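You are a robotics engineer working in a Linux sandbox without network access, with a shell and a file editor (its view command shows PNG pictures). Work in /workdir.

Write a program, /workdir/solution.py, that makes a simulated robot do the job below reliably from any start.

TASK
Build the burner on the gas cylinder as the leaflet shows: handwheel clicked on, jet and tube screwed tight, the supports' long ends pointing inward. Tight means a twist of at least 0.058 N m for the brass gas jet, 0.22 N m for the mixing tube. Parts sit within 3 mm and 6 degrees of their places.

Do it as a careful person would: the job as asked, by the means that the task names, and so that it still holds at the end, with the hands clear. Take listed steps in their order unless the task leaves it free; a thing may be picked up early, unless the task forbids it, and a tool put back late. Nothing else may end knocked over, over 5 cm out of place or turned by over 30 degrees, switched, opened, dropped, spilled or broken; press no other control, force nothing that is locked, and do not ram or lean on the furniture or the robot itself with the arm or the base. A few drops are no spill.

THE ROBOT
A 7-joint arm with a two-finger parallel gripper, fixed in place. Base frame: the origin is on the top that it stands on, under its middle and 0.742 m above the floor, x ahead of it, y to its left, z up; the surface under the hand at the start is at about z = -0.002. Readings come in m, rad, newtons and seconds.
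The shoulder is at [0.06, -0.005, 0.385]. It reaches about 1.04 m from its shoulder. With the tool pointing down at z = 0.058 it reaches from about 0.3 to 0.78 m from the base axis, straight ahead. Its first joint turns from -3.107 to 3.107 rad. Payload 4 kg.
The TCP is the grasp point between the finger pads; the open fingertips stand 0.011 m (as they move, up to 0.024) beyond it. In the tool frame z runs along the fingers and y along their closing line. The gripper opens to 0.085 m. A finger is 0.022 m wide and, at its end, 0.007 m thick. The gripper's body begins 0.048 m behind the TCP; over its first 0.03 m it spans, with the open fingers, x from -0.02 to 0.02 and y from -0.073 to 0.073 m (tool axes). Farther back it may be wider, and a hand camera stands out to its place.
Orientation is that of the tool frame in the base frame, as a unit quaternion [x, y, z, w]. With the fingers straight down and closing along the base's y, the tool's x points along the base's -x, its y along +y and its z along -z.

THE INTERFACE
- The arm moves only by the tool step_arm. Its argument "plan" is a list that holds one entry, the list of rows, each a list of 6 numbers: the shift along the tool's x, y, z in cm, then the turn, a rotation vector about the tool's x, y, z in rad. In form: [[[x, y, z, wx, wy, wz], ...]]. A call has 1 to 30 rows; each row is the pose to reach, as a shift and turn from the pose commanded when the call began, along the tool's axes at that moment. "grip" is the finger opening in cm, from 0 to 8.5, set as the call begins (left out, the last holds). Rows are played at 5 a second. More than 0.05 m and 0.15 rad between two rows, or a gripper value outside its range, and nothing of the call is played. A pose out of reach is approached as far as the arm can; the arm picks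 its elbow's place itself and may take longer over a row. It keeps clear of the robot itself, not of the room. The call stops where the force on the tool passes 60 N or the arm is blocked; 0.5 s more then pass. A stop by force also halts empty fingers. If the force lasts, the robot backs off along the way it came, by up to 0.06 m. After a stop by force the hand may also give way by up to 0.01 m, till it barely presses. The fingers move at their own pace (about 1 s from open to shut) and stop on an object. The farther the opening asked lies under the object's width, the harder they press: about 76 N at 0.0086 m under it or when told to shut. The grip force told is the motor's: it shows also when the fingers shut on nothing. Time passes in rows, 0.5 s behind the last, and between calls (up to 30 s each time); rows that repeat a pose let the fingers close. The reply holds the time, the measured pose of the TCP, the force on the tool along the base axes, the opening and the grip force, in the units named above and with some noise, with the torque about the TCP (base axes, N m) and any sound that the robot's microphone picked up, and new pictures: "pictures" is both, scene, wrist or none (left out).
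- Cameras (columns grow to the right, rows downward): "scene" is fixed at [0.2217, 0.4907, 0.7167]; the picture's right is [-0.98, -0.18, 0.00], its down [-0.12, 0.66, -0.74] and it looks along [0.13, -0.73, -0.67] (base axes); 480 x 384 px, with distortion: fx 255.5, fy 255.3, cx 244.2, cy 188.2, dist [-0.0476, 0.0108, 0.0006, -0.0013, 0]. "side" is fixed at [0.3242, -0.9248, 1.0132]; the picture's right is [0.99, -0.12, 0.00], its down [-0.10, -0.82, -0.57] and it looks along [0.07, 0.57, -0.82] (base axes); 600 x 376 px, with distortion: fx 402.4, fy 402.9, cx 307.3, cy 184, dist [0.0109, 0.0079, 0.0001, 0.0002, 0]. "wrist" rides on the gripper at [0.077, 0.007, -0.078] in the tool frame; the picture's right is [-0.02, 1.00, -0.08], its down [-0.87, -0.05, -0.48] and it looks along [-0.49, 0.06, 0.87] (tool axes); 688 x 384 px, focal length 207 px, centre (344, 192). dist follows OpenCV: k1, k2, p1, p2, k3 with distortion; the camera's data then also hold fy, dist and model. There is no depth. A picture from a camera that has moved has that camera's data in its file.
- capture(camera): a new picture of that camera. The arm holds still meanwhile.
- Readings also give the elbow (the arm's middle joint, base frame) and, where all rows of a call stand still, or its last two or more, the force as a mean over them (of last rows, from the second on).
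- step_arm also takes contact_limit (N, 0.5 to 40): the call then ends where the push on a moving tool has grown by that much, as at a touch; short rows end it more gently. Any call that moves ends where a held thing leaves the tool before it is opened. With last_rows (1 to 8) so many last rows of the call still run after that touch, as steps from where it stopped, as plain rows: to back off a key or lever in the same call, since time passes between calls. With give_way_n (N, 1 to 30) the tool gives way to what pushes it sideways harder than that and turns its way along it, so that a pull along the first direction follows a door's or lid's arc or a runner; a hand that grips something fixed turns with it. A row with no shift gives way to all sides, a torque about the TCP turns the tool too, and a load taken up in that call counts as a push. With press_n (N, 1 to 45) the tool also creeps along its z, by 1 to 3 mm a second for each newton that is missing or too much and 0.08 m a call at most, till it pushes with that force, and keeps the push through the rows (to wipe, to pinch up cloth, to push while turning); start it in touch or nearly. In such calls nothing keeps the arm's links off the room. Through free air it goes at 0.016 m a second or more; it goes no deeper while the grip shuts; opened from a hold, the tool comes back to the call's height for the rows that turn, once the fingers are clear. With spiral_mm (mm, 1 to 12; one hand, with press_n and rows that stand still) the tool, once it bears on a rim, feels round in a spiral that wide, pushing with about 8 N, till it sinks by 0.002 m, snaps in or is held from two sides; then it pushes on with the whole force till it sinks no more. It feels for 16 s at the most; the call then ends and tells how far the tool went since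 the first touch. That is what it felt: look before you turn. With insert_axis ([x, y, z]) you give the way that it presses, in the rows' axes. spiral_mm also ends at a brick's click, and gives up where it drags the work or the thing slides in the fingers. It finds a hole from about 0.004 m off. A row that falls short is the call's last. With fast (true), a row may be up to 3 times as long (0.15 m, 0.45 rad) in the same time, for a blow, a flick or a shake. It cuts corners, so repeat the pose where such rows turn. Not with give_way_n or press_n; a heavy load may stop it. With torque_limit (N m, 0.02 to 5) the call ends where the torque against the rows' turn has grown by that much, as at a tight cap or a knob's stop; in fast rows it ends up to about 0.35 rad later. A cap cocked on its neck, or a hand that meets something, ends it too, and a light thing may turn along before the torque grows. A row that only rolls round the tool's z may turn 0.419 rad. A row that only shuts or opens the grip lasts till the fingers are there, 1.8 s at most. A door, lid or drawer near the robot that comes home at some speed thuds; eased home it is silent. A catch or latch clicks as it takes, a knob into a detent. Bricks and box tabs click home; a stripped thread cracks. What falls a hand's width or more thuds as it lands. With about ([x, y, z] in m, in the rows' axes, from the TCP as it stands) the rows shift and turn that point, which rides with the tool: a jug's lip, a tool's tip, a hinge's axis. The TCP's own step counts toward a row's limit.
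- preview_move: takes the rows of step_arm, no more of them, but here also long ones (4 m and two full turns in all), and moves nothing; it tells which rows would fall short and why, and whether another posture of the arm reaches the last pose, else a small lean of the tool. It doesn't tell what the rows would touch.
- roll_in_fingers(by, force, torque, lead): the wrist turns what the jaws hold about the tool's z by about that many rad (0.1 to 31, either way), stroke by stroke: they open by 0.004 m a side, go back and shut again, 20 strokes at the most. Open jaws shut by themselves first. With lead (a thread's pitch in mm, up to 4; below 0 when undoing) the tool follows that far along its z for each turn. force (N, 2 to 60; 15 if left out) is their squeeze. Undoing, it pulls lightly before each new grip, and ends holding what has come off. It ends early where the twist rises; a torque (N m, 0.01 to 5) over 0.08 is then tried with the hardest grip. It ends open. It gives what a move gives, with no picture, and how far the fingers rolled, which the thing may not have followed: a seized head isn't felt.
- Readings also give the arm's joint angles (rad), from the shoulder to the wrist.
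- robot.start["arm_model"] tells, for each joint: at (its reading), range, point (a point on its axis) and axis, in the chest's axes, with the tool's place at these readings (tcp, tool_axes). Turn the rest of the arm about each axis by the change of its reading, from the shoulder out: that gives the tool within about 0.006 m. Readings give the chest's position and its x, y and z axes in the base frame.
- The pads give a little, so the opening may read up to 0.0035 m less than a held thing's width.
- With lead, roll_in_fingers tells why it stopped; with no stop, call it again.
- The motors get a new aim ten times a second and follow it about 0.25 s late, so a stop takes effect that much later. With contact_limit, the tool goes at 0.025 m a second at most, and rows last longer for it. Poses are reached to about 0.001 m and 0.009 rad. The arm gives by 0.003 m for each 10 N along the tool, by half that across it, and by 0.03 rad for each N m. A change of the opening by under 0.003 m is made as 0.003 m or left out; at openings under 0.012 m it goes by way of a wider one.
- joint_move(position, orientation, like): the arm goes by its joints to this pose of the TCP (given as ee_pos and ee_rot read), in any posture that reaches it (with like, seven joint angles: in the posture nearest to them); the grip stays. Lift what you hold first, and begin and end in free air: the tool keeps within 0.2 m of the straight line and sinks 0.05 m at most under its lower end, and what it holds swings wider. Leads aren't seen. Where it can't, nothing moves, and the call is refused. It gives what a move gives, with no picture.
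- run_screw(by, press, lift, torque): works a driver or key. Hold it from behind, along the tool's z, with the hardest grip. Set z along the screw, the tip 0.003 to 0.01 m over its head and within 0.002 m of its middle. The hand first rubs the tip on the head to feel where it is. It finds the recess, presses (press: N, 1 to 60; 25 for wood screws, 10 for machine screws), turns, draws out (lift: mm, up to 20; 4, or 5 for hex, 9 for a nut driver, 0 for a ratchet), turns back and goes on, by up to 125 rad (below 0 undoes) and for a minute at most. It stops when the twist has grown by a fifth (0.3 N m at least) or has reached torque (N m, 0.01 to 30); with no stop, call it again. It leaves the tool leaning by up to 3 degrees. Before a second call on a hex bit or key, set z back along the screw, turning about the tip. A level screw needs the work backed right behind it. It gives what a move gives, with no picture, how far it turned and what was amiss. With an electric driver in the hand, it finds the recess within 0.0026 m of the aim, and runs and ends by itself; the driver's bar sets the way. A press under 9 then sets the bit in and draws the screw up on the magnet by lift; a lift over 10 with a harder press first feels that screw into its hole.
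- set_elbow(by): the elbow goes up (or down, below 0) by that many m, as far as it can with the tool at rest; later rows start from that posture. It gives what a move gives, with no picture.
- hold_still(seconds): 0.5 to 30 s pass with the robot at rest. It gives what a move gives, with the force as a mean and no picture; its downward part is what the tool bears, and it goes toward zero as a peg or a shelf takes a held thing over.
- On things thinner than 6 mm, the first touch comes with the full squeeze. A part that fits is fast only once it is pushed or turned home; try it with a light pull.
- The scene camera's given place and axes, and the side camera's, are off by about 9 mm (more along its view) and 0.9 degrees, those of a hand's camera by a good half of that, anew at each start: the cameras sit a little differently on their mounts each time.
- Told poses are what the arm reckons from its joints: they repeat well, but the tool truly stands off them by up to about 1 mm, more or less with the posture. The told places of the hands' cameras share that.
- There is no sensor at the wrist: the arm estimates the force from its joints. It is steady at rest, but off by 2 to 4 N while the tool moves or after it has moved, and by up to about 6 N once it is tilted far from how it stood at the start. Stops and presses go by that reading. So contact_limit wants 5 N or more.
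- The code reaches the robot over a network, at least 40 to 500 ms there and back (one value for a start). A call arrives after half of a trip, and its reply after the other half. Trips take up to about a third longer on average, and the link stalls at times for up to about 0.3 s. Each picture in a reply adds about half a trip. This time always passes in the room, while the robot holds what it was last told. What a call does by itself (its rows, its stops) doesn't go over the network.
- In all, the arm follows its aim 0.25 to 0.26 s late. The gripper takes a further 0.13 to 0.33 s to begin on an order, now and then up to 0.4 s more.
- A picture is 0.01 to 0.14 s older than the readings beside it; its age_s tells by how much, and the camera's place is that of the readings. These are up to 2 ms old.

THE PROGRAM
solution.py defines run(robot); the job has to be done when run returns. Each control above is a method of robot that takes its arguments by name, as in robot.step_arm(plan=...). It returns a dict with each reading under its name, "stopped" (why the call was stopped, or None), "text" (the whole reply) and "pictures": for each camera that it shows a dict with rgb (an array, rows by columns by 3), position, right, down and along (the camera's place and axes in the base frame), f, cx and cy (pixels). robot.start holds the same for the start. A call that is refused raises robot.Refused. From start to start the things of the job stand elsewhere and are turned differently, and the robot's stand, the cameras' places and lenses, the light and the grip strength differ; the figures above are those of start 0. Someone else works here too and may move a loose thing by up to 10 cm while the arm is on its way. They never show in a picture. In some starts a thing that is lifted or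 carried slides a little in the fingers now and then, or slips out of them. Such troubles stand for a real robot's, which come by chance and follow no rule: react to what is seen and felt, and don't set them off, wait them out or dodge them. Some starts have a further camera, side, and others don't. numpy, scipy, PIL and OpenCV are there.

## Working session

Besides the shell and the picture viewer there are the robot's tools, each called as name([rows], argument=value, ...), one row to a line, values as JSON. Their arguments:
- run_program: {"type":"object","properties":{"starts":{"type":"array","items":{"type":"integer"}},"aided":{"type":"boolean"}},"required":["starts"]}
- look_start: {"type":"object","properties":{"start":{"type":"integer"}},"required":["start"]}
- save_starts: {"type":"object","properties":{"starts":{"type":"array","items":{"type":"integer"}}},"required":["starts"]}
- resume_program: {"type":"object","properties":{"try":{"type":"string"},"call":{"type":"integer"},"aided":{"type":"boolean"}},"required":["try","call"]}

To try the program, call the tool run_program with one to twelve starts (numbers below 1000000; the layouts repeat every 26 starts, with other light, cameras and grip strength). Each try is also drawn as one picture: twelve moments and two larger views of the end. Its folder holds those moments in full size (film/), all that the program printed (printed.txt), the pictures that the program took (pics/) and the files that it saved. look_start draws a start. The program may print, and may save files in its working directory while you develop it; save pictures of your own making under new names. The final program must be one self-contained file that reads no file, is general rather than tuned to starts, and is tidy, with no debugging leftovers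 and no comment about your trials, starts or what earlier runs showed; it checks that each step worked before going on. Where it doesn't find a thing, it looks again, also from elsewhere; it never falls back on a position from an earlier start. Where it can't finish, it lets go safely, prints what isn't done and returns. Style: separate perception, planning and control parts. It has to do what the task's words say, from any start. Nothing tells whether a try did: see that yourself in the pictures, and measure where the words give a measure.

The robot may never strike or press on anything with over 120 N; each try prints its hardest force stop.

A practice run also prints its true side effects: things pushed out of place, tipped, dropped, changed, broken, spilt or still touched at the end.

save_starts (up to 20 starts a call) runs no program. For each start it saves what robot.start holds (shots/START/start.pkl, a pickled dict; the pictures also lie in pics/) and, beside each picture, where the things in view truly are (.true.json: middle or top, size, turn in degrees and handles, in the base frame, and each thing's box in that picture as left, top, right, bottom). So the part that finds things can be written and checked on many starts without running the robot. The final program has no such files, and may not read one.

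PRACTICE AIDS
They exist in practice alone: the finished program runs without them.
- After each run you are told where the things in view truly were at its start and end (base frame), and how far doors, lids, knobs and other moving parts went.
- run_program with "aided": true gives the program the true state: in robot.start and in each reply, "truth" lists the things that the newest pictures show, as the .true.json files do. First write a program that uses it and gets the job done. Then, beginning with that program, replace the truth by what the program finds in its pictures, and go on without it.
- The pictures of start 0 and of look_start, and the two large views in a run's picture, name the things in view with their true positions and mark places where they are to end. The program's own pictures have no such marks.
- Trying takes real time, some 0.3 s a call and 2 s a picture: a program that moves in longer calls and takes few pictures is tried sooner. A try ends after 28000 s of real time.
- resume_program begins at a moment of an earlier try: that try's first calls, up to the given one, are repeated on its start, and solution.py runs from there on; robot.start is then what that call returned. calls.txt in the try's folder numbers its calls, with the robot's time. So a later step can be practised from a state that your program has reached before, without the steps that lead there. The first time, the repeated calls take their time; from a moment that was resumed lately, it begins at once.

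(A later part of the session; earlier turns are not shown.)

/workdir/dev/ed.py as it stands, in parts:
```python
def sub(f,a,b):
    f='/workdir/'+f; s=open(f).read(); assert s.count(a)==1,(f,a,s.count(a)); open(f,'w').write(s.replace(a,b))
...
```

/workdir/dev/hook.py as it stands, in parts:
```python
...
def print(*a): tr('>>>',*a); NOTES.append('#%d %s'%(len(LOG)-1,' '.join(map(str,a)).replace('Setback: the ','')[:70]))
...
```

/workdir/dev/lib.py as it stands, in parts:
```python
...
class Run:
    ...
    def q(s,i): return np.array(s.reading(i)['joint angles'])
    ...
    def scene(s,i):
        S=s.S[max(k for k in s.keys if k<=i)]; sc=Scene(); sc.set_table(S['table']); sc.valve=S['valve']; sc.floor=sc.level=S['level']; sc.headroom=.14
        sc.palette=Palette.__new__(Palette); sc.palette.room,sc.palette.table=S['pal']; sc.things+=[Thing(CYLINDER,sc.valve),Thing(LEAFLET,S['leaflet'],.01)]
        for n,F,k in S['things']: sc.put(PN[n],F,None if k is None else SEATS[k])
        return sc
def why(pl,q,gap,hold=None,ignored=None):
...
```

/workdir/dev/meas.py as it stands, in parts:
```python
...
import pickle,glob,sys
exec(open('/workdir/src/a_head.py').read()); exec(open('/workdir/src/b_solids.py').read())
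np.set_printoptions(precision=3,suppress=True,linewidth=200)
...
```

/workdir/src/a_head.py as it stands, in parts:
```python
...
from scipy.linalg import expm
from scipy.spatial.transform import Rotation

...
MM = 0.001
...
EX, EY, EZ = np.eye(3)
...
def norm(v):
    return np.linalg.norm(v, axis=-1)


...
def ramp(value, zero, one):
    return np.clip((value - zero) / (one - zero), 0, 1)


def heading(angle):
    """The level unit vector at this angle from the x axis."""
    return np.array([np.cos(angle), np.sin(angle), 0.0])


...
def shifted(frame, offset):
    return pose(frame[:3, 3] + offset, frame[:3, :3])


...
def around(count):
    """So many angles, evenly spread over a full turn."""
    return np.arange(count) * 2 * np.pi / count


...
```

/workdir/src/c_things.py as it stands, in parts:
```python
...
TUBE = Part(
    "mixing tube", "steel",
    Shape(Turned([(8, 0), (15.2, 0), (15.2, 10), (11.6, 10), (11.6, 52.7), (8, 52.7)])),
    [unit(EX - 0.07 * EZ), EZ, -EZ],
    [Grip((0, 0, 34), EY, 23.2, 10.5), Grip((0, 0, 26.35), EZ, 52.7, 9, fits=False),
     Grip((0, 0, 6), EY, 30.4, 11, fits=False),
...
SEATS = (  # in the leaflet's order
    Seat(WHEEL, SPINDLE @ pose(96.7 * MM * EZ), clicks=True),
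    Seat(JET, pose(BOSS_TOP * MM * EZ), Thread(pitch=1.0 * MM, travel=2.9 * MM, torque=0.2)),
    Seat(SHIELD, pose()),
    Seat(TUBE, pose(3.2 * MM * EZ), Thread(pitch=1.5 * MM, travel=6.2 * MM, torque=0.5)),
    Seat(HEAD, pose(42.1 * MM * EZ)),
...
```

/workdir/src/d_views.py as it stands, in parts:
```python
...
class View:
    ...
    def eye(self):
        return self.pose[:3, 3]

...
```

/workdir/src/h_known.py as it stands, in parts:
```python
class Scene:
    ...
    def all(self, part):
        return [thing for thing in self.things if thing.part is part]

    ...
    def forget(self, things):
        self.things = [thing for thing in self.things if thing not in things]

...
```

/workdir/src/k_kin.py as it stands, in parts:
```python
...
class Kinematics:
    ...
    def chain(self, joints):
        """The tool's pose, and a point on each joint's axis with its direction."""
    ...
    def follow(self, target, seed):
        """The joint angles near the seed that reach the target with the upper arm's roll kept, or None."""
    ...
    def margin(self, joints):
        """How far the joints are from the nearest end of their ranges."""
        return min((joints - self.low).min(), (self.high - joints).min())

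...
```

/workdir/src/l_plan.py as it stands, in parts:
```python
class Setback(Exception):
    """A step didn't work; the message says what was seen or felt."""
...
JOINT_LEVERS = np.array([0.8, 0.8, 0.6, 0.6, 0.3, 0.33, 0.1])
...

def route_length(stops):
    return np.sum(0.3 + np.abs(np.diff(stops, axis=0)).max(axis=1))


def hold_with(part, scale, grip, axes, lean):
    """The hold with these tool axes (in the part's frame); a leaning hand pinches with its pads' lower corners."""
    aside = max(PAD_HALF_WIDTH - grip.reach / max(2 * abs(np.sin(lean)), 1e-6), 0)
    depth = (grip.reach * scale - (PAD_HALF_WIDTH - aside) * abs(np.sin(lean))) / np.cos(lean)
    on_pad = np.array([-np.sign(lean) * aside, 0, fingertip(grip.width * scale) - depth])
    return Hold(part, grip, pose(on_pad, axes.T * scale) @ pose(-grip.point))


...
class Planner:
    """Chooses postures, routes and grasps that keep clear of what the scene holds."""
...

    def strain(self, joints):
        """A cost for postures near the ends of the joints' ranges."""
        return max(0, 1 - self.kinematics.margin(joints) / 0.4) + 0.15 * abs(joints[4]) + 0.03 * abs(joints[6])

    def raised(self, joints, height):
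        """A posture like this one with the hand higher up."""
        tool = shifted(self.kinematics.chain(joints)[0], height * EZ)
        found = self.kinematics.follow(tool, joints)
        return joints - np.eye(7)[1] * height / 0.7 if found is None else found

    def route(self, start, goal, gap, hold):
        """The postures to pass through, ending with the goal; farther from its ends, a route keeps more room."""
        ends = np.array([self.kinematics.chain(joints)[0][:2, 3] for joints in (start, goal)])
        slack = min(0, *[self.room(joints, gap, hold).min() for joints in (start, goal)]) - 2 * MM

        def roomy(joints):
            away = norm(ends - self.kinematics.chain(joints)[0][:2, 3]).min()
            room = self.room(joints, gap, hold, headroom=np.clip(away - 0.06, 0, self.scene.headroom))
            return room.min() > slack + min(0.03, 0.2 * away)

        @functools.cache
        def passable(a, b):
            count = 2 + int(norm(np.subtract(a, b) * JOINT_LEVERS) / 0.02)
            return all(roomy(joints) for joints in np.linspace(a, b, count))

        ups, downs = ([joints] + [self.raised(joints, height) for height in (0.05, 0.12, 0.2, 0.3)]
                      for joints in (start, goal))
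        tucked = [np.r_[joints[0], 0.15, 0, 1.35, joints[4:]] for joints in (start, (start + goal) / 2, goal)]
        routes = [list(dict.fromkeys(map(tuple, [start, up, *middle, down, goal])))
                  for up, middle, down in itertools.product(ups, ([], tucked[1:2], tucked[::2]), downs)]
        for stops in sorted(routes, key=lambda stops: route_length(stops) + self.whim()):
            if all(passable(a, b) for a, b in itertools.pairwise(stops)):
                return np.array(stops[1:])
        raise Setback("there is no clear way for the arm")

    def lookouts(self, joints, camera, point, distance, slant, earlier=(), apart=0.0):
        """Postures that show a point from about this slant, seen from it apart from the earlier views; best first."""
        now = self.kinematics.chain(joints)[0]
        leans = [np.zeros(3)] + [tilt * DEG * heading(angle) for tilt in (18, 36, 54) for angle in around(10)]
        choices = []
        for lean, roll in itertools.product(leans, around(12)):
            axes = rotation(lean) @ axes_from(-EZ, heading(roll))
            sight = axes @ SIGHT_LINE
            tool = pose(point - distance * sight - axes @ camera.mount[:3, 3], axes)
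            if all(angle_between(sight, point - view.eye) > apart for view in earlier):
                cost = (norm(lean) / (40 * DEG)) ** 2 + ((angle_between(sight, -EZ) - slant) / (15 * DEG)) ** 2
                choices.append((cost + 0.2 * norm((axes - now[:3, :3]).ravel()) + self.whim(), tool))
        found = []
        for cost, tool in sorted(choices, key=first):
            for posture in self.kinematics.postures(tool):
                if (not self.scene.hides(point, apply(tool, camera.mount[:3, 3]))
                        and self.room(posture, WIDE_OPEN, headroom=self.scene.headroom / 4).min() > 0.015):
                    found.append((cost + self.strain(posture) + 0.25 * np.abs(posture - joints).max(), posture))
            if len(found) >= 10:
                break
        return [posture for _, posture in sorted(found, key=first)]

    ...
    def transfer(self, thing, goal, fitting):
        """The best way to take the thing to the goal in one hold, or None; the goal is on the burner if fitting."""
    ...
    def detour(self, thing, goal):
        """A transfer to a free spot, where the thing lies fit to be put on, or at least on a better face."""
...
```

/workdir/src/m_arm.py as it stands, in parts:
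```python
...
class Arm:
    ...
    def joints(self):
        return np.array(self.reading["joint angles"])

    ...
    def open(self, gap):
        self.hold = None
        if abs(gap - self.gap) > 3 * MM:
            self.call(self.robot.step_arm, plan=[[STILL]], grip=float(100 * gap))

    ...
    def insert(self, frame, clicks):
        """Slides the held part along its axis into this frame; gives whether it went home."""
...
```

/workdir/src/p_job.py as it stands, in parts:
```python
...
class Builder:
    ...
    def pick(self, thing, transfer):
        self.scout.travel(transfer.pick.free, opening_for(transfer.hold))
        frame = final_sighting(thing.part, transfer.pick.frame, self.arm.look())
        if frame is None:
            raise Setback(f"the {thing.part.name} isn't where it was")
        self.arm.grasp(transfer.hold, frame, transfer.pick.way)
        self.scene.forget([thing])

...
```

```bash
cd /workdir && cat src/d_views.py; cat dev/hook.py dev/lib.py dev/sb.sh dev/build.sh
```

```text
# ======================================================================================
# Perception
# ======================================================================================

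EDGE_CONTRAST = 12.0  # grey levels per pixel at which an edge counts half
EDGE_BINS = 12


def tool_pose(reading):
    return pose(reading["ee_pos"], Rotation.from_quat(reading["ee_rot"]).as_matrix())


def camera_pose(picture):
    axes = np.column_stack([picture["right"], picture["down"], picture["along"]])
    return pose(picture["position"], Rotation.from_matrix(axes).as_matrix())


def blur(image, sigma):
    return cv2.GaussianBlur(image.astype(np.float32), (0, 0), sigma)


def vivid(rgb):
    """The picture with its colours doubled, so that things stand out from grain and shadows."""
    colours = rgb.astype(np.float32)
    return 2 * colours - colours.mean(axis=2, keepdims=True)


def tones_of(rgb):
    """Per pixel, as logarithms: red over green, green over blue, and brightness."""
    red, green, blue = np.log(rgb.astype(np.float32) + 8).transpose(2, 0, 1)
    return np.dstack([red - green, green - blue, (red + green + blue) / 3])


def edge_maps(image):
    """How much of an edge each pixel shows (0 to 255), for each direction of the edge's normal."""
    smooth = blur(image, 0.6)
    gx, gy = (cv2.Sobel(smooth, cv2.CV_32F, *order) / 8 for order in ((1, 0), (0, 1)))
    xx, xy, yy = (gx * gx).sum(axis=2), (gx * gy).sum(axis=2), (gy * gy).sum(axis=2)
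    maps = []
    for angle in around(EDGE_BINS).astype(np.float32):
        across = np.maximum((xx - yy) * np.cos(angle) + 2 * xy * np.sin(angle), 0)
        maps.append(blur(255 * across ** 2 / (xx + yy + 1e-3) / (xx + yy + EDGE_CONTRAST ** 2), 0.6))
    return np.array(maps).astype(np.uint8)


def edge_bin(normals):
    return np.round(azimuth(normals.T) / np.pi * EDGE_BINS).astype(int) % EDGE_BINS


class Camera:
    """Where the wrist camera sits on the hand: as told, and as measured."""

    def __init__(self, reading, picture):
        self.told_mount = inverse(tool_pose(reading)) @ camera_pose(picture)
        self.mount = self.told_mount.copy()


class View:
    """One picture of the wrist camera."""

    def __init__(self, picture, camera, gap):
        self.camera, self.gap = camera, gap
        self.tool = camera_pose(picture) @ inverse(camera.told_mount)
        self.focal = picture["f"]
        self.centre = np.array([picture["cx"], picture["cy"]]) - 0.5
        self.rgb = np.asarray(picture["rgb"])
        self.size = np.array(self.rgb.shape[1::-1])
        self.vivid = vivid(self.rgb)
        self.tones = tones_of(blur(self.rgb, 0.7))
        self.edge_maps = edge_maps(self.vivid)

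    @property
    def pose(self):
        return self.tool @ self.camera.mount

    @property
    def eye(self):
        return self.pose[:3, 3]

    def open_sight(self):
        """The pixels that the hand doesn't cover."""
        return ~self.cover([apply(self.tool, hull) for hull in finger_hulls(self.gap)])

    def cover(self, hulls, margin=2):
        """The pixels covered by convex bodies, with a margin."""
        mask = np.zeros(self.size[::-1], np.uint8)
        for hull in hulls:
            depth = (hull - self.eye) @ self.pose[:3, 2:3] - 5 * MM
            ahead = depth[:, 0] > 0
            if ahead.any():
                share = depth[ahead, None] / (depth[ahead, None] - depth[~ahead])
                cut = hull[ahead, None] * (1 - share) + hull[~ahead] * share
                pixels = self.project(np.vstack([hull[ahead], *cut]))
                cv2.fillConvexPoly(mask, cv2.convexHull(np.round(pixels).astype(np.int32)), 1)
        return cv2.dilate(mask, np.ones((2 * margin + 1,) * 2, np.uint8)) > 0

    def past(self, things):
        """The view with these things blanked out."""
        view = copy.copy(self)
        view.open_sight = self.open_sight & ~self.cover([hull for thing in things for hull in thing.hulls()])
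        return view

    def project(self, points):
        local = apply(inverse(self.pose), points)
        return local[..., :2] / np.maximum(local[..., 2:], 1e-4) * self.focal + self.centre

    def cells(self, pixels):
        """Row and column indices of the pixels, clamped to the picture."""
        index = np.round(np.clip(pixels, 0, self.size - 1)).astype(int)
        return index[..., 1], index[..., 0]

    def shows(self, pixels):
        return np.all((pixels > 3) & (pixels < self.size - 4), axis=-1) & self.open_sight[self.cells(pixels)]

    def outline(self, shape, frame, spacing=2.5):
        """Points on a shape's visible edges, about so many pixels apart, with their pixels and normals."""
        pixel = norm(self.eye - frame[:3, 3]) / self.focal
        points, directions = shape.edges(apply(np.linalg.inv(frame), self.eye), spacing * pixel)
        points = apply(frame, points)
        pixels = self.project(points)
        along = self.project(points + pixel * directions @ frame[:3, :3].T) - pixels
        broadside = norm(along) > 0.25
        return points[broadside], pixels[broadside], unit(along[broadside, ::-1] * (1, -1))

    def nearest_edges(self, pixels, normals, window):
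        """How far along each normal the likeliest edge lies, in pixels, and how clear it is (0 to 1)."""
        offsets = np.arange(-window - 1, window + 1.01, 0.25)
        across = pixels[:, None] + offsets[:, None] * normals[:, None]
        along = normals[:, None, ::-1] * (1, -1)
        profile = np.mean([cv2.remap(self.vivid, (across + k * along).astype(np.float32), None, cv2.INTER_CUBIC)
                           for k in (-1, 0, 1)], axis=0)
        slope = 4 * norm(ndimage.gaussian_filter1d(profile, 2, axis=1, order=1))
        before, here, after, offsets = slope[:, :-2], slope[:, 1:-1], slope[:, 2:], offsets[1:-1]
        peaks = (here >= before) & (here > after) & (np.abs(offsets) <= window)
        merit = peaks * here / (here + 2 * EDGE_CONTRAST) * np.exp(-(offsets / window) ** 2)
        best = np.arange(len(pixels)), merit.argmax(axis=1)
        before, here, after = before[best], here[best], after[best]
        fine = 0.125 * np.clip((before - after) / (before - 2 * here + after - 1e-6), -1, 1)
        return offsets[best[1]] + fine, peaks[best] * here ** 2 / (here ** 2 + EDGE_CONTRAST ** 2)


def slide(direction, spread):
    """A freedom of a fit: a shift of about that spread."""
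    move = np.zeros((4, 4))
    move[:3, 3] = np.asarray(direction) * spread
    return move


def swing(axis, about, spread):
    """A freedom of a fit: a turn of about that spread."""
    move = np.zeros((4, 4))
    move[:3, :3] = np.cross(np.eye(3), axis) * spread
    move[:3, 3] = -move[:3, :3] @ about
    return move


def swell(about, spread):
    """A freedom of a fit: a change of size by about that share."""
    move = np.zeros((4, 4))
    move[:3] = np.column_stack([np.eye(3), -about]) * spread
    return move


def scan(shape, frames, offsets, views, own=False):
    """Tries every frame at every offset; gives each frame's best match and its place, best first.

    own says that the shape belongs to the hand, which then doesn't count as covering it.
    """
    results = []
    for frame in frames:
        total, count = np.zeros(len(offsets)), np.zeros(len(offsets))
        for view in views:
            points, _, normals = view.outline(shape, frame, spacing=3.5)
            pixels = view.project(points + offsets[:, None])
            shown = own | view.shows(pixels)
            total += np.sum(view.edge_maps[(edge_bin(normals), *view.cells(pixels))] * shown, axis=1) / 255
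            count += 0.7 * shown.sum(axis=1) + 0.3 * len(points)
        match = total / np.maximum(count, 1)
        results.append((match.max(), shifted(frame, offsets[match.argmax()])))
    return sorted(results, key=lambda result: -result[0])


def edge_equations(shape, frame, view, window, moves, own=False):
    """One row for each edge point: its shift in pixels under each move, its miss, and its weight."""
    points, pixels, normals = view.outline(shape, frame)
    shown = own | view.shows(pixels)
    if not shown.any():
        return np.zeros((0, len(moves) + 2))
    points, pixels, normals = points[shown], pixels[shown], normals[shown]
    shifts = [np.sum((view.project(points + 1e-3 * apply(move, points)) - pixels) * normals, axis=1) / 1e-3
              for move in moves]
    return np.column_stack([*shifts, *view.nearest_edges(pixels, normals, window)])


def robust_step(equations, window, so_far):
    """How much of each move meets the equations best, stray edges aside; all moves tend to zero."""
    rows = np.vstack(equations)
    shifts, misses, clarity = rows[:, :-2], rows[:, -2], rows[:, -1]
    step = np.zeros(len(so_far))
    for tolerance in window * np.array([2, 1, 0.6, 0.45, 0.45, 0.45]):
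        weights = clarity / (1 + ((misses - shifts @ step) / tolerance) ** 2) ** 2
        step = np.linalg.solve(shifts.T @ (shifts * weights[:, None]) + np.eye(len(step)),
                               shifts.T @ (weights * misses) - so_far)
    return step


def fit(shape, frame, views, moves, windows=(3, 2, 1.5, 1.2)):
    """Moves the frame, within the given freedoms, until the shape's edges lie on those in the views."""
    so_far = np.zeros(len(moves))
    for window in windows:
        step = robust_step([edge_equations(shape, frame, view, window, moves) for view in views], window, so_far)
        so_far += step
        frame = expm(np.tensordot(step, moves, 1)) @ frame
    return frame


def agreement(shape, frame, views, own=False):
    """The share of the shape's visible edges that the views bear out."""
    rows = np.vstack([edge_equations(shape, frame, view, 1.5, [], own) for view in views])
    return np.sum(rows[:, 1] * np.exp(-(rows[:, 0] / 0.8) ** 2)) / (len(rows) + 8)


def calibrate(camera, views, valve=None, windows=(3, 2, 2, 1.5, 1.2, 1.2)):
    """Corrects the camera's mount on the finger pads and, if given, on the valve, whose frame it returns."""
    eye = camera.mount[:3, 3]
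    mount_moves = [slide(axis, 5 * MM) for axis in np.eye(3)] + [swing(axis, eye, 0.5 * DEG) for axis in np.eye(3)]
    valve_moves = [] if valve is None else valve_freedoms(valve)
    so_far = np.zeros(6 + len(valve_moves))
    for window in windows:
        equations = []
        for view in views:
            moves = [-view.tool @ move @ inverse(view.tool) for move in mount_moves]
            fixed = [0 * move for move in valve_moves]
            rows = edge_equations(pads(view.gap), view.tool, view, window, moves + fixed, own=True)
            rows[:, -1] /= len(views)
            equations.append(rows)
            if valve is not None:
                equations.append(edge_equations(VALVE, valve, view, window, moves + valve_moves))
        step = robust_step(equations, window, so_far)
        so_far += step
        camera.mount = expm(np.tensordot(step[:6], mount_moves, 1)) @ camera.mount
        if valve is not None:
            valve = expm(np.tensordot(step[6:], valve_moves, 1)) @ valve
    return valve


def valve_freedoms(valve):
    origin = valve[:3, 3]
    return [slide(axis, 10 * MM) for axis in np.eye(3)] + [swing(EZ, origin, 5 * DEG), swell(origin, 0.03)]


def calibrate_on_pads(camera, views):
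    """A first correction of the camera's mount, from where the pads appear."""
    offsets = lattice(*[(axis, 14 * MM, 1 * MM) for axis in camera.mount[:3, :2].T],
                      (camera.mount[:3, 2], 18 * MM, 2 * MM))
    found = []
    for view in views:
        match, frame = scan(pads(view.gap), [view.tool], offsets @ view.tool[:3, :3].T, [view], own=True)[0]
        found.append(apply(inverse(view.tool), frame[:3, 3]))
    camera.mount = shifted(camera.mount, -np.median(found, axis=0))
    calibrate(camera, views)


# ---- dev hook ----
import pickle as _pk, time as _time, traceback as _tb
np.set_printoptions(precision=3,suppress=True,linewidth=200)
LOG=[]; TRUTH={}; _F=open('trace.txt','w'); _print=print; NOTES=[]; ROBOT=None
def tr(*a): _print('#%d t%.0f c%.0f'%(len(LOG)-1,ROBOT.t if ROBOT else 0,_time.process_time()),*a,file=_F,flush=True)
def print(*a): tr('>>>',*a); NOTES.append('#%d %s'%(len(LOG)-1,' '.join(map(str,a)).replace('Setback: the ','')[:70]))
def r1(x): return np.round(np.asarray(x,float),1)
class Rec:
    def __init__(s,r):
        s._r=r; s.start=r.start; s.Refused=r.Refused; LOG.append(('start',{},s._pack(r.start))); s.t=0
    def _pack(s,o):
        o=dict(o); o['pictures']={k:dict(v,rgb=cv2.imencode('.png',np.asarray(v['rgb']))[1]) for k,v in (o.get('pictures') or {}).items() if k=='wrist'}; return o
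    def __getattr__(s,n):
        def f(**k):
            try: o=getattr(s._r,n)(**k)
            except s.Refused as e:
                LOG.append((n,k,str(e))); tr('REFUSED',n,str(e)[:200]); raise
            LOG.append((n,k,s._pack(o))); s.t=o.get('time') or s.t
            if n=='capture':
                for nm in {t['name'] for t in o.get('truth') or []}: TRUTH[nm]=[t for t in o['truth'] if t['name']==nm]
            ex=[l for l in o['text'].split('\n') if 'stops so far' not in l and l.split(':')[0] not in ('time','ee_pos','ee_rot','contact_force','mean force','torque','finger_gap','finger_force','joint angles','elbow','chest position','chest axes',"joints allow a turn about the tool's z of")]
            if ex and n!='capture': tr('   ',n,' | '.join(ex).replace('the force on the tool changed by as much as was asked','TOUCH')[:150],o.get('contact_force'))
            if s.t>2500: raise RuntimeError('too long')
            return o
        return f
def dif(part,a,b):
    "shift of the middle (mm) and tilt (deg) from frame a to frame b"
    ax=2 if part.round else 0
    return '%s %.1fdeg'%(r1((apply(b,part.shape.middle)-apply(a,part.shape.middle))/MM),max(angle_between(a[:3,k],b[:3,k]) for k in (2,ax))/DEG)
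def vs_truth(part,frame):
    ts=[truth_thing(t,size_of(frame)) for n,tt in TRUTH.items() if NAMES.get(n) is part for t in tt]
    return ' err '+dif(part,min(ts,key=lambda t:norm(t.middle-apply(frame,part.shape.middle))).frame,frame) if ts else ''
def wrap_(owner,name,say):
    f=owner[name] if isinstance(owner,dict) else getattr(owner,name)
    def g(*a,**k):
        r=f(*a,**k)
        try: m=say(r,*a)
        except Exception: m=_tb.format_exc()[-300:]
        if m: tr(name,m)
        return r
    owner.__setitem__(name,g) if isinstance(owner,dict) else setattr(owner,name,g)
def say_tf(r): 
    return 'None' if r is None else 'grip %d cost %.1f %.1f tilts %s'%(r.hold.part.grips.index(r.hold.grip),r.pick.cost,r.place.cost,[round(angle_between((b.frame@inverse(r.hold.frame))[:3,2],-EZ)/DEG) for b in (r.pick,r.place)])
STATES={}
def snap(b):
    sc=b.scene; STATES[len(LOG)-1]=dict(mount=b.arm.camera.mount,valve=sc.valve,level=sc.level,table=sc.table,pal=(sc.palette.room,sc.palette.table),leaflet=sc.things[2].frame,todo=len(b.to_do),things=[(t.part.name,t.frame,t.seat and SEATS.index(t.seat)) for t in sc.things if t.part])
def hooks(G):
    wrap_(G,'take_stock',lambda r,sc,v:' '.join('%s%s'%(t.part.name.split()[-1][:3],np.round(t.middle[:2],2)) for t in sc.loose()))
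    wrap_(G,'look_again',lambda r,sc,v,t:t.part.name+(' NONE' if not r else ' %d views ag %.2f at %s moved %s%s'%(len(v),agreement(r.shape,r.frame,v),r.middle,dif(t.part,t.frame,r.frame),vs_truth(t.part,r.frame))))
    wrap_(G,'final_sighting',lambda r,p,f,v:'NONE'+vs_truth(p,f) if r is None else 'ag %.2f %s%s'%(agreement(p.shape,r,[v]),dif(p,f,r),vs_truth(p,r)))
    wrap_(G,'frame_in_hand',lambda r,p,f,v:STATES.update({('hand',len(LOG)-1):(p.name,f,r)}) or 'gap %.1f ag %.2f>%.2f %s%s was%s'%(v.gap/MM,agreement(p.shape,v.tool@f,[v]),agreement(p.shape,v.tool@r,[v]),dif(p,f,r),vs_truth(p,v.tool@r),vs_truth(p,v.tool@f)))
    wrap_(G,'frame_on_burner',lambda r,p,h,v:STATES.update({('seat',len(LOG)-1):(p.name,h,r)}) or p.name+(' NONE'+vs_truth(p,h) if r is None else ' ag %.2f %s%s'%(agreement(p.shape,r,v),dif(p,h,r),vs_truth(p,r))))
    wrap_(Arm,'insert',lambda r,a,f,c:'%s at %s F %s'%(r,dif(a.hold.part,f,a.pose@a.hold.frame),a.reading['contact_force']))
    wrap_(Arm,'press',lambda r,a,d,f,s:'%g N at %s'%(f,r1(a.pose[:3,3]/MM)))
    wrap_(Planner,'detour',lambda r,*a:say_tf(r))
    wrap_(Scout,'locate',lambda r,s,p:snap(BUILDER))
    wrap_(Scout,'survey',lambda r,s:snap(BUILDER) or 'valve %s %.3f level %.1f'%(s.scene.valve[:3,3],size_of(s.scene.valve),s.scene.level/MM))
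    wrap_(Builder,'do_step',lambda r,b,s:snap(b) or '===== '+s.part.name)
    wrap_(Builder,'__init__',lambda r,b,rb:G.update(BUILDER=b))
    pk=Builder.pick
    def pick(b,t,tf): tr('pick',t.part.name,say_tf(tf)); return pk(b,t,tf)
    Builder.pick=pick
hooks(globals())
_run=run
def run(robot):
    global ROBOT
    ROBOT=Rec(robot)
    try: _run(ROBOT)
    except Exception: tr(_tb.format_exc()); _print(_tb.format_exc()[-400:])
    _print('t%.0f c%.0f'%(ROBOT.t,_time.process_time()),'; '.join(NOTES[:3]+NOTES[3:][-1:]),len(NOTES))
    _pk.dump(LOG,open('log.pkl','wb')); _pk.dump(STATES,open('states.pkl','wb'))
import glob,pickle,sys,time,os
for _f in sorted(glob.glob('/workdir/src/*.py')): exec(compile(open(_f).read(),_f,'exec'))
np.set_printoptions(precision=3,suppress=True,linewidth=200)
def loadrun(d,pat='*',cam=None):
    ws=[pickle.load(open(f,'rb')) for f in sorted(glob.glob(f'{d}/{pat}.pkl'))]
    if cam is None: T=ws[0]['T']; cam=Camera({'ee_pos':T[:3,3],'ee_rot':Rotation.from_matrix(T[:3,:3]).as_quat()},ws[0])
    tr={}
    for w in ws:
        for t in w.get('truth') or []: tr[(t['name'],round(t['centre'][0],2) if 'support' in t['name'] else 0,round(t['centre'][1],2) if 'support' in t['name'] else 0)]=t
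    return cam,[View(w,cam,w['gap'] or .085) for w in ws],list(tr.values())
def tile(ims,cols,out='/workdir/dev/v.png'):
    ims=list(ims)
    while len(ims)%cols: ims.append(ims[0]*0)
    cv2.imwrite(out,np.vstack([np.hstack(ims[i:i+cols]) for i in range(0,len(ims),cols)]))
def overlay(v,items,size=(480,400),pad=8,label='',mask=False,whole=False):
    P=[v.outline(s,f,2.0)[1] for s,f in items]; A=np.clip(np.vstack(P),0,v.size)
    lo,hi=(np.zeros(2),v.size) if whole else (A.min(0)-pad,A.max(0)+pad); z=min(size/(hi-lo)); c=(lo+hi)/2
    M=np.array([[z,0,size[0]/2-z*c[0]],[0,z,size[1]/2-z*c[1]]])
    src=v.rgb[:,:,::-1].copy()
    if mask: src[~v.open_sight,0]=120
    im=cv2.warpAffine(src,M,size,flags=cv2.INTER_CUBIC); im=(255*(im/255.)**0.8).astype(np.uint8)
    for pts,col in zip(P,[(255,0,255),(0,255,0),(255,255,0),(0,0,255)]*5):
        for p in np.clip(pts@M[:,:2].T+M[:,2],-9,9999): cv2.circle(im,tuple(np.round(p).astype(int)),1 if z>1.5 else 0,col,-1)
    cv2.putText(im,label,(3,14),0,0.5,(0,255,255),1); return im
NAMES={'red handwheel':WHEEL,'brass gas jet':JET,'wind shield':SHIELD,'mixing tube':TUBE,'brass burner head':HEAD,'black burner cap':CAP,'pan support':SUPPORT,'parts board':BOARD,'slotted block':BLOCK}
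def truth_thing(t,s):
    c=np.array(t['centre']); y=t['yaw']*DEG; ti=t['tilt']*DEG; p=NAMES.get(t['name'])
    sh=p.shape if p else {'leaflet':LEAFLET}.get(t['name'])
    if sh is None: return None
    R=rotation(y*EZ)
    if p is SUPPORT: R=R@rotation(-ti*EY)
    elif p and t['tilt']>20: R=axes_from(heading(y-90*DEG)*np.sin(ti)+EZ*np.cos(ti),EZ)
    return Thing(sh,pose(c,R*s)@pose(-sh.middle),part=p)
def loadlog(d):
    L=pickle.load(open(f'/workdir/runs/{d}/log.pkl','rb'))
    for n,k,o in L:
        if isinstance(o,dict):
            for p in o['pictures'].values(): p['rgb']=cv2.imdecode(p['rgb'],1)
    return L
def logviews(d):
    "camera, {call number: view}, truth by name"
    L=loadlog(d); cam=Camera(L[0][2],L[1][2]['pictures']['wrist']); gap=L[0][2]['finger_gap']; V={}; T={}
    for i,(n,k,o) in enumerate(L):
        if not isinstance(o,dict): continue
        if n=='capture':
            V[i]=View(o['pictures']['wrist'],cam,min(gap,.085)); V[i].truth=o.get('truth') or []
            for nm in {t['name'] for t in V[i].truth}:
                ts=[t for t in V[i].truth if t['name']==nm]
                if len(ts)>=len(T.get(nm,[])): T[nm]=ts
        else: gap=o['finger_gap']
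    return cam,V,T
class Replay:
    class Refused(Exception): pass
    def __init__(s,d,strict=True): s.L=loadlog(d); s.i=0; s.start=s.L[0][2]; s.t=0
    def __getattr__(s,n):
        def f(**k):
            s.i+=1; m,kk,o=s.L[s.i]
            assert m==n,('replay diverged',s.i,m,n)
            if isinstance(o,str): raise s.Refused(o)
            s.t=o.get('time') or s.t
            return o
        return f
def loadsurvey(d):
    "scene after survey, views by call, truth"
    cam,V,T=logviews(d); S=pickle.load(open(f'/tmp/sv_{d}.pk','rb')); cam.mount=S['mount']
    sc=Scene(); sc.set_table(S['table']); sc.valve=S['valve']; sc.level=S['level']; ks=sorted(V)
    sc.palette=Palette([V[k] for k in ks[1:5]]); sc.things+=[Thing(CYLINDER,sc.valve),Thing(LEAFLET,S['leaflet'],.01)]
    return sc,V,T
PN={p.name:p for p in KIT}
class Run:
    def __init__(s,d):
        d=os.path.basename(glob.glob(f'/workdir/runs/{d.replace("_","_start") if "start" not in d else d}')[0])
        s.d=d; s.L=pickle.load(open(f'/workdir/runs/{d}/log.pkl','rb')); s.S=pickle.load(open(f'/workdir/runs/{d}/states.pkl','rb')); s.kin=Kinematics(s.L[0][2])
        s.keys=sorted(k for k in s.S if isinstance(k,int)); s.cam=Camera(s.L[0][2],s.L[1][2]['pictures']['wrist'])
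        if s.keys: s.cam.mount=s.S[s.keys[0]]['mount']
    def reading(s,i):
        while not (isinstance(s.L[i][2],dict) and 'joint angles' in s.L[i][2]): i-=1
        return s.L[i][2]
    def q(s,i): return np.array(s.reading(i)['joint angles'])
    def caps(s,a,b): return [i for i in range(a,min(b+1,len(s.L))) if s.L[i][0]=='capture']
    def view(s,i):
        p=dict(s.L[i][2]['pictures']['wrist']); p['rgb']=cv2.imdecode(p['rgb'],1); v=View(p,s.cam,float(np.clip(s.reading(i)['finger_gap'],0,.085))); v.truth=s.L[i][2].get('truth') or []; return v
    def scene(s,i):
        S=s.S[max(k for k in s.keys if k<=i)]; sc=Scene(); sc.set_table(S['table']); sc.valve=S['valve']; sc.floor=sc.level=S['level']; sc.headroom=.14
        sc.palette=Palette.__new__(Palette); sc.palette.room,sc.palette.table=S['pal']; sc.things+=[Thing(CYLINDER,sc.valve),Thing(LEAFLET,S['leaflet'],.01)]
        for n,F,k in S['things']: sc.put(PN[n],F,None if k is None else SEATS[k])
        return sc
def why(pl,q,gap,hold=None,ignored=None):
    "which thing is nearest to which body point"
    sc=pl.scene; keep=sc.things; r=pl.room(q,gap,hold,ignored); k=r.argmin(); n=len(hand_points(round(gap/MM))[0]); who='floor/wall'
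    for t in keep:
        sc.things=[x for x in keep if x is not t]
        if pl.room(q,gap,hold,ignored)[k]>r[k]+1e-6: who=t.part.name if t.part else {id(CYLINDER):'cyl',id(LEAFLET):'leaflet',id(ROBOT_STAND):'stand'}[id(t.shape)]
    sc.things=keep
    return '%.1f %s %s'%(r[k]/MM,'hand%s'%np.round(hand_points(round(gap/MM))[0][k]/MM) if k<n else 'arm%d'%(k-n) if k<n+12 else 'load',who)
#!/bin/bash
# sb.sh RUN [before] : setbacks with context
for d in /workdir/runs/$1*; do grep -q ">>> S\|REFUSED\|Trace" $d/trace.txt && { echo "== ${d##*/}"; grep -B${2:-2} ">>> S\|REFUSED\|Trace" $d/trace.txt | grep -v '^--' | sed 's/  */ /g; s/; the commanded pose.*got//' | cut -c1-170; }; done; true
#!/bin/bash
# build.sh [extra.py ...]: no argument = final program
cd /workdir
if [ $# -eq 0 ]; then cat src/*.py > solution.py; else
( cat src/*.py; echo; sed -n '/^NAMES=/,/return Thing(sh/p' dev/lib.py; for f in "$@"; do cat dev/$f; done; cat dev/hook.py ) > solution.py; fi
python -m py_compile solution.py && wc -l solution.py
```

```bash
cd /workdir && cat dev/ed.py dev/t20.py dev/t8.py; cat > /tmp/e1.py <<'EOF'
import sys; sys.path.insert(0,'/workdir/dev')
from ed import *
f='src/l_plan.py'
s=open('/workdir/'+f).read()
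a=s.index('    def strain(self'); b=s.index('    def lookouts(self')
s=s[:a]+'''    def strain(self, joints):
        """A cost for postures near the ends of the joints' ranges, or with the wrist straight or wound up."""
        return (ramp(self.kinematics.margin(joints), 0.4, 0) + ramp(abs(joints[5]), 0.45, 0.1)
                + 0.3 * abs(joints[4]) + 0.03 * abs(joints[6]))

    def waypoints(self, joints):
        """Postures that may lie on the way to or from this one: above it, behind it, aside, and drawn in."""
        tool = self.kinematics.chain(joints)[0]
        offsets = [height * EZ for height in (0.05, 0.12, 0.2, 0.3)] + [-0.08 * tool[:3, 2]]
        offsets += [0.1 * heading(angle) + height * EZ for angle in around(4) for height in (0.04, 0.22)]
        near = [self.kinematics.follow(shifted(tool, offset), joints) for offset in offsets]
        reared = [joints - angle * np.eye(7)[1] for angle in (0.15, 0.35)]
        drawn_in = [np.r_[joints[0], 0.15, 0, 1.35, wrist, joints[6]] for wrist in (joints[4:6], (0, 1.4))]
        return [posture for posture in near + reared + drawn_in if posture is not None]

    def route(self, start, goal, gap, hold):
        """The postures to pass through, ending with the goal; farther from its ends, a route keeps more room."""
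        ends = np.array([self.kinematics.chain(joints)[0][:2, 3] for joints in (start, goal)])
        slack = min(0, *[self.room(joints, gap, hold).min() for joints in (start, goal)]) - 2 * MM

        def roomy(joints):
            away = norm(ends - self.kinematics.chain(joints)[0][:2, 3]).min()
            room = self.room(joints, gap, hold, headroom=np.clip(away - 0.06, 0, self.scene.headroom))
            return room.min() > slack + min(0.03, 0.2 * away)

        def passable(a, b):
            return all(map(roomy, np.linspace(a, b, 2 + int(norm((a - b) * JOINT_LEVERS) / 0.02))))

        if passable(start, goal):
            return [goal]
        stops = shortest_way([start, goal, *filter(roomy, self.waypoints(start) + self.waypoints(goal))], passable)
        if stops is None:
            raise Setback("there is no clear way for the arm")
        return stops

'''+s[b:]
a=s.index('def route_length'); b=s.index('def hold_with')
s=s[:a]+'''def shortest_way(postures, passable):
    """The stops on the quickest way from the first posture to the second by passable legs, or None."""
    postures = np.array(postures)
    lengths = 0.3 + np.abs(postures[:, None] - postures).max(axis=2)
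    tried = functools.cache(lambda leg: passable(*postures[list(leg)]))
    while True:
        total, onward = dijkstra(lengths, indices=1, return_predecessors=True)
        if np.isinf(total[0]):
            return None
        way = [0]
        while way[-1] != 1:
            way.append(onward[way[-1]])
        blocked = next(itertools.filterfalse(tried, itertools.pairwise(way)), None)
        if blocked is None:
            return postures[way[1:]]
        lengths[blocked] = lengths[blocked[::-1]] = np.inf


'''+s[b:]
open('/workdir/'+f,'w').write(s)
sub('src/a_head.py','from scipy.spatial.transform','from scipy.sparse.csgraph import dijkstra\nfrom scipy.spatial.transform')
EOF
python /tmp/e1.py; dev/sb.sh 021 1
```

```text
def sub(f,a,b):
    f='/workdir/'+f; s=open(f).read(); assert s.count(a)==1,(f,a,s.count(a)); open(f,'w').write(s.replace(a,b))
def between(f,a,b,new):
    f='/workdir/'+f; s=open(f).read(); assert s.count(a)==1,(f,a,s.count(a)); i=s.index(a); j=s.index(b,i+1) if b else len(s); open(f,'w').write(s[:i]+new+s[j:])
from lib import *
for d,i,j in (('021_56',151,152),('021_63',132,139),('021_56',166,181)):
    R=Run(d); sc=R.scene(i); pl=Planner(R.kin,sc); th=sc.all(TUBE)[0]; g=sc.valve@SEATS[3].start
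    tf=pl.transfer(th,g,True) or pl.detour(th,g); a=R.q(j); held=j-i>2; b=tf.place.loaded if held else tf.pick.free; hold=tf.hold if held else None
    if held: sc.forget([th])
    print(d,a.round(2),b.round(2), R.L[j][1].get('like'))
    for q in (a,b): print('  ',[why(pl,x,.03,hold) for x in [q]+[pl.raised(q,h) for h in (.05,.12,.2,.3)]])
    print('  tuck',[why(pl,np.r_[q[0],.15,0,1.35,q[4:]],.03,hold) for q in (a,b)])
from lib import *
kin=Kinematics(pickle.load(open('../shots/0/start.pkl','rb')))
print(len(hand_points(30)[0]))
for d in sorted(glob.glob('../runs/00[78]_start*')):
    if len(sys.argv)>1 and d[-2:] not in sys.argv[1:]: continue
    cam,vs,tr=loadrun(d); _,val,_,_=pickle.load(open('/tmp/sd%s.pk'%d[-2:],'rb')); _,_,lf,tab=pickle.load(open('/tmp/sc%s.pk'%d[-2:],'rb'))
    s=size_of(val); sc=Scene(); sc.set_table(tab); sc.level=sc.floor=[t for t in tr if t['name'] in('wind shield','black burner cap','brass burner head')][0]['foot_top_z'][0]-.0005; sc.headroom=.14
    sc.things+=[Thing(CYLINDER,val),Thing(LEAFLET,lf,.01)]+[x for x in (truth_thing(t,s) for t in tr if t['name']!='leaflet') if x]
    pl=Planner(kin,sc); print('==',d[-2:],val[:3,3],round((val[2,3]-.184*s-sc.level)/MM,1))
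    goals={WHEEL:[SPINDLE@pose(96.7*MM*EZ)],JET:[pose(18.2*MM*EZ)],SHIELD:[pose()],TUBE:[pose(9.4*MM*EZ)],HEAD:[pose(42.1*MM*EZ)],CAP:[pose(63.7*MM*EZ)],SUPPORT:[p@pose(-14.6*MM*EZ) for p in POSTS]}
    for part,gs in goals.items():
        for th,g in zip(sorted([x for x in sc.things if x.part is part],key=lambda x:norm(x.middle)),gs):
            t=time.time(); g=val@g; tf=pl.transfer(th,g,True); kind='direct'
            if tf is None: tf=pl.detour(th,g); kind='DETOUR'
            if tf is None: print('  ',part.name,'NONE',th.middle,round(time.time()-t,1))
            else:
                T=[b.frame@inverse(tf.hold.frame) for b in (tf.pick,tf.place)]; t1=time.time(); sc.things.remove(th)
                try: n=len(pl.route(tf.pick.loaded,tf.place.loaded,width_of(tf.hold),tf.hold))
                except Setback: n='NOROUTE'
                print('  ',part.name[:9].ljust(9),kind,'r%.2f'%norm(th.middle[:2]),'cost %.1f %.1f'%(tf.pick.cost,tf.place.cost),'tilts',[round(angle_between(x[:3,2],-EZ)/DEG) for x in T],'grip',part.grips.index(tf.hold.grip),'t %.1f %.1f'%(t1-t,time.time()-t1),'route',n); sc.things.append(th)
            th.frame=g@pose(-EZ*{JET:.0029,TUBE:.0062}.get(part,0))
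== 021_start56
#151 t428 c69 pick mixing tube grip 0 cost 1.0 0.6 tilts [22, 22]
#152 t433 c70 >>> Setback: there is no clear way for the arm.
#158 t449 c77 pick mixing tube grip 0 cost 1.3 0.7 tilts [22, 22]
#159 t457 c78 >>> Setback: there is no clear way for the arm.
#173 t489 c87 final_sighting ag 0.48 [-2.4 0.9 0.2] 0.0deg err [-2.3 0.1 0.1] 0.1deg
#181 t504 c87 REFUSED joint_move it found no way there; nothing moved
#181 t504 c87 >>> Setback: the robot refused a move: it found no way there; nothing moved.
== 021_start59
#110 t329 c38 final_sighting ag 0.83 [-0.2 0.1 0.1] 0.0deg err [-0.4 -0. 0.7] 0.0deg
#113 t334 c38 >>> Setback: the wind shield isn't in the fingers.
== 021_start63
#135 t372 c44 final_sighting ag 0.53 [-0.1 -0.2 -0.1] 0.0deg err [-0.2 -0.9 -0.7] 0.2deg
#139 t378 c45 >>> Setback: there is no clear way for the arm.
```

```bash
cd /workdir/dev && cat > t21.py <<'EOF'
from lib import *
R=Run('021_56')
for i in range(177,183):
    n,k,o=R.L[i]; print(i,n,np.round(k.get('like',[]),2), R.q(i).round(2))
a=R.q(180); b=np.array(R.L[181][1]['like'])
P=np.array([R.kin.chain(q)[0][:3,3] for q in np.linspace(a,b,9)]); print(P)
print(R.kin.low,R.kin.high)
for d,i,j in (('021_56',151,152),('021_63',132,139),('021_56',166,177)):
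    R=Run(d); sc=R.scene(i); pl=Planner(R.kin,sc); th=sc.all(TUBE)[0]; g=sc.valve@SEATS[3].start
    tf=pl.transfer(th,g,True) or pl.detour(th,g); a=R.q(j); held=j-i>2; b=tf.place.loaded if held else tf.pick.free; hold=tf.hold if held else None
    if held: sc.forget([th])
    t=time.time(); print(d,a.round(2)); print(np.round(pl.route(a,b,.03,hold),2),time.time()-t)
EOF
python t21.py
```

```text
177 step_arm [] [-1.15  0.82 -0.02  2.22  2.32 -0.44 -0.23]
178 joint_move [-1.15  0.67 -0.02  2.22  2.5  -0.55 -0.43] [-1.1   0.67  0.04  2.22  2.44 -0.58 -0.38]
179 joint_move [-0.82  0.41  0.02  1.78  1.83 -0.35 -0.29] [-0.81  0.41  0.03  1.79  1.81 -0.35 -0.27]
180 joint_move [-0.55  0.15  0.    1.35  1.22 -0.13 -0.2 ] [-0.56  0.15 -0.01  1.35  1.25 -0.13 -0.24]
181 joint_move [ 0.06  0.86  0.    1.62  0.08  0.28 -0.13] [-0.56  0.15 -0.01  1.35  1.25 -0.13 -0.24]
182 hold_still [] [-0.56  0.15 -0.01  1.35  1.25 -0.13 -0.24]
[[ 0.663 -0.32   0.859]
 [ 0.714 -0.307  0.773]
 [ 0.755 -0.281  0.68 ]
 [ 0.785 -0.245  0.583]
 [ 0.799 -0.198  0.483]
 [ 0.796 -0.144  0.384]
 [ 0.776 -0.086  0.29 ]
 [ 0.739 -0.027  0.202]
 [ 0.686  0.03   0.124]]
[-3.054 -2.199 -3.054  0.035 -3.054 -2.042 -3.054] [3.054 2.199 3.054 2.531 3.054 2.042 3.054]
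021_56 [-0.93  0.78  0.03  2.02 -0.35  0.63 -1.88]
[[-0.78  0.78  0.    2.15 -0.1   0.38 -2.84]] 0.05612516403198242
021_63 [-1.12  1.25 -0.19  1.54 -0.42  1.25  2.78]Traceback (most recent call last):
  File "/workdir/dev/t21.py", line 12, in <module>
    t=time.time(); print(d,a.round(2)); print(np.round(pl.route(a,b,.03,hold),2),time.time()-t)
                                                       ~~~~~~~~^^^^^^^^^^^^^^
  File "/workdir/src/l_plan.py", line 157, in route
    raise Setback("there is no clear way for the arm")
lib.Setback: there is no clear way for the arm
```

```bash
cd /workdir/dev && cat > t21.py <<'EOF'
from lib import *
for d,i,j in (('021_63',132,139),):
    R=Run(d); sc=R.scene(i); pl=Planner(R.kin,sc); th=sc.all(TUBE)[0]; g=sc.valve@SEATS[3].start
    tf=pl.transfer(th,g,True) or pl.detour(th,g); a=tf.pick.loaded; held=j-i>2; b=tf.place.loaded if held else tf.pick.free; hold=tf.hold if held else None
    if held: sc.forget([th])
    print(a,R.q(j),b,sc.valve[:3,3],th.middle,sc.things[2].middle, sc.table)
    for q in (a,b,R.q(j)):
        print(why(pl,q,.03,hold),[why(pl,x,.03,hold) for x in pl.waypoints(q)])
    t=time.time(); print(d,a.round(2)); print(np.round(pl.route(a,b,.03,hold),2),time.time()-t)
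EOF
python t21.py
```

```text
[-1.012  1.231  0.     1.542 -0.571  1.317  2.915] [-1.124  1.246 -0.187  1.536 -0.417  1.246  2.782] [-0.5    0.83   0.     1.224 -0.322  1.634 -0.497] [ 0.484 -0.111  0.174] [ 0.361 -0.154  0.007] [0.514 0.3   0.133] [[-0.266  0.054]
 [ 0.615 -0.87 ]
 [ 1.255 -0.259]
 [ 0.373  0.664]]
6.4 hand[ 8. 30. 20.] cyl ['-9.8 hand[ 14.  48. -32.] handwheel', '13.7 hand[-18.  31. -15.] handwheel', '53.9 arm3 floor/wall', '53.9 arm3 floor/wall', '0.4 arm3 floor/wall', '-46.6 hand[-11.  17.  23.] cyl', '63.4 load gas jet', '-18.5 hand[-14.  55. -37.] cyl', '86.3 hand[-8. 30. 20.] wind shield', '-15.4 arm3 floor/wall', '-15.4 arm3 floor/wall', '-18.1 arm3 floor/wall', '-18.1 arm3 floor/wall', '5.4 hand[ 18.  31. -15.] handwheel', '9.2 load handwheel', '86.4 arm3 floor/wall', '65.0 hand[ -42.  -46. -140.] floor/wall']
25.1 load gas jet ['75.8 load gas jet', '245.1 arm11 floor/wall', '95.4 load gas jet', '77.7 load wind shield', '78.1 load wind shield', '77.5 load wind shield', '77.2 load wind shield', '89.0 load gas jet', '222.6 arm11 floor/wall', '100.4 arm11 stand', '100.4 arm11 stand']
6.2 hand[ 8. 30. 20.] cyl ['-10.2 hand[ 14.  48. -32.] handwheel', '13.3 hand[-18.  31. -15.] handwheel', '54.8 arm3 floor/wall', '54.9 arm3 floor/wall', '1.5 arm3 floor/wall', '-46.9 hand[-11.  17.  23.] cyl', '63.0 load gas jet', '-18.7 hand[-14.  55. -37.] cyl', '85.9 hand[-8. 30. 20.] wind shield', '-25.8 arm11 floor/wall', '-14.5 arm3 floor/wall', '-17.2 arm3 floor/wall', '-17.2 arm3 floor/wall', '8.9 hand[ 18.  31. -15.] handwheel', '15.5 load handwheel', '46.0 arm3 floor/wall', '18.1 hand[ -42.  -46. -140.] floor/wall']
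021_63 [-1.01  1.23  0.    1.54 -0.57  1.32  2.92]
[[-1.01  0.15  0.    1.35  0.    1.4   2.92]
 [-0.5   0.83  0.    1.22 -0.32  1.63 -0.5 ]] 0.47919511795043945
```

```bash
cd /workdir && ls shots | head -40 | tr '\n' ' '; ls shots/11 shots/11/pics; python - <<'EOF'
import cv2,glob,numpy as np
ims=[]
for s in range(0,26):
    f=glob.glob(f'/workdir/shots/{s}/pics/*scene.png')
    if f:
        im=cv2.resize(cv2.imread(f[0]),(320,256)); cv2.putText(im,str(s),(3,16),0,.6,(0,255,255),2); ims.append(im)
ims=ims[:20]
while len(ims)%5: ims.append(ims[0]*0)
cv2.imwrite('dev/v.png',np.vstack([np.hstack(ims[i:i+5]) for i in range(0,len(ims),5)]))
EOF
```

```text
0 1 10 11 12 13 14 15 16 17 18 19 2 20 21 22 23 24 25 3 4 5 6 7 8 9 shots/11:
pics
start.pkl

shots/11/pics:
000_scene.json
000_scene.png
000_scene.true.json
000_side.json
000_side.png
000_side.true.json
000_wrist.json
000_wrist.png
000_wrist.true.json
```

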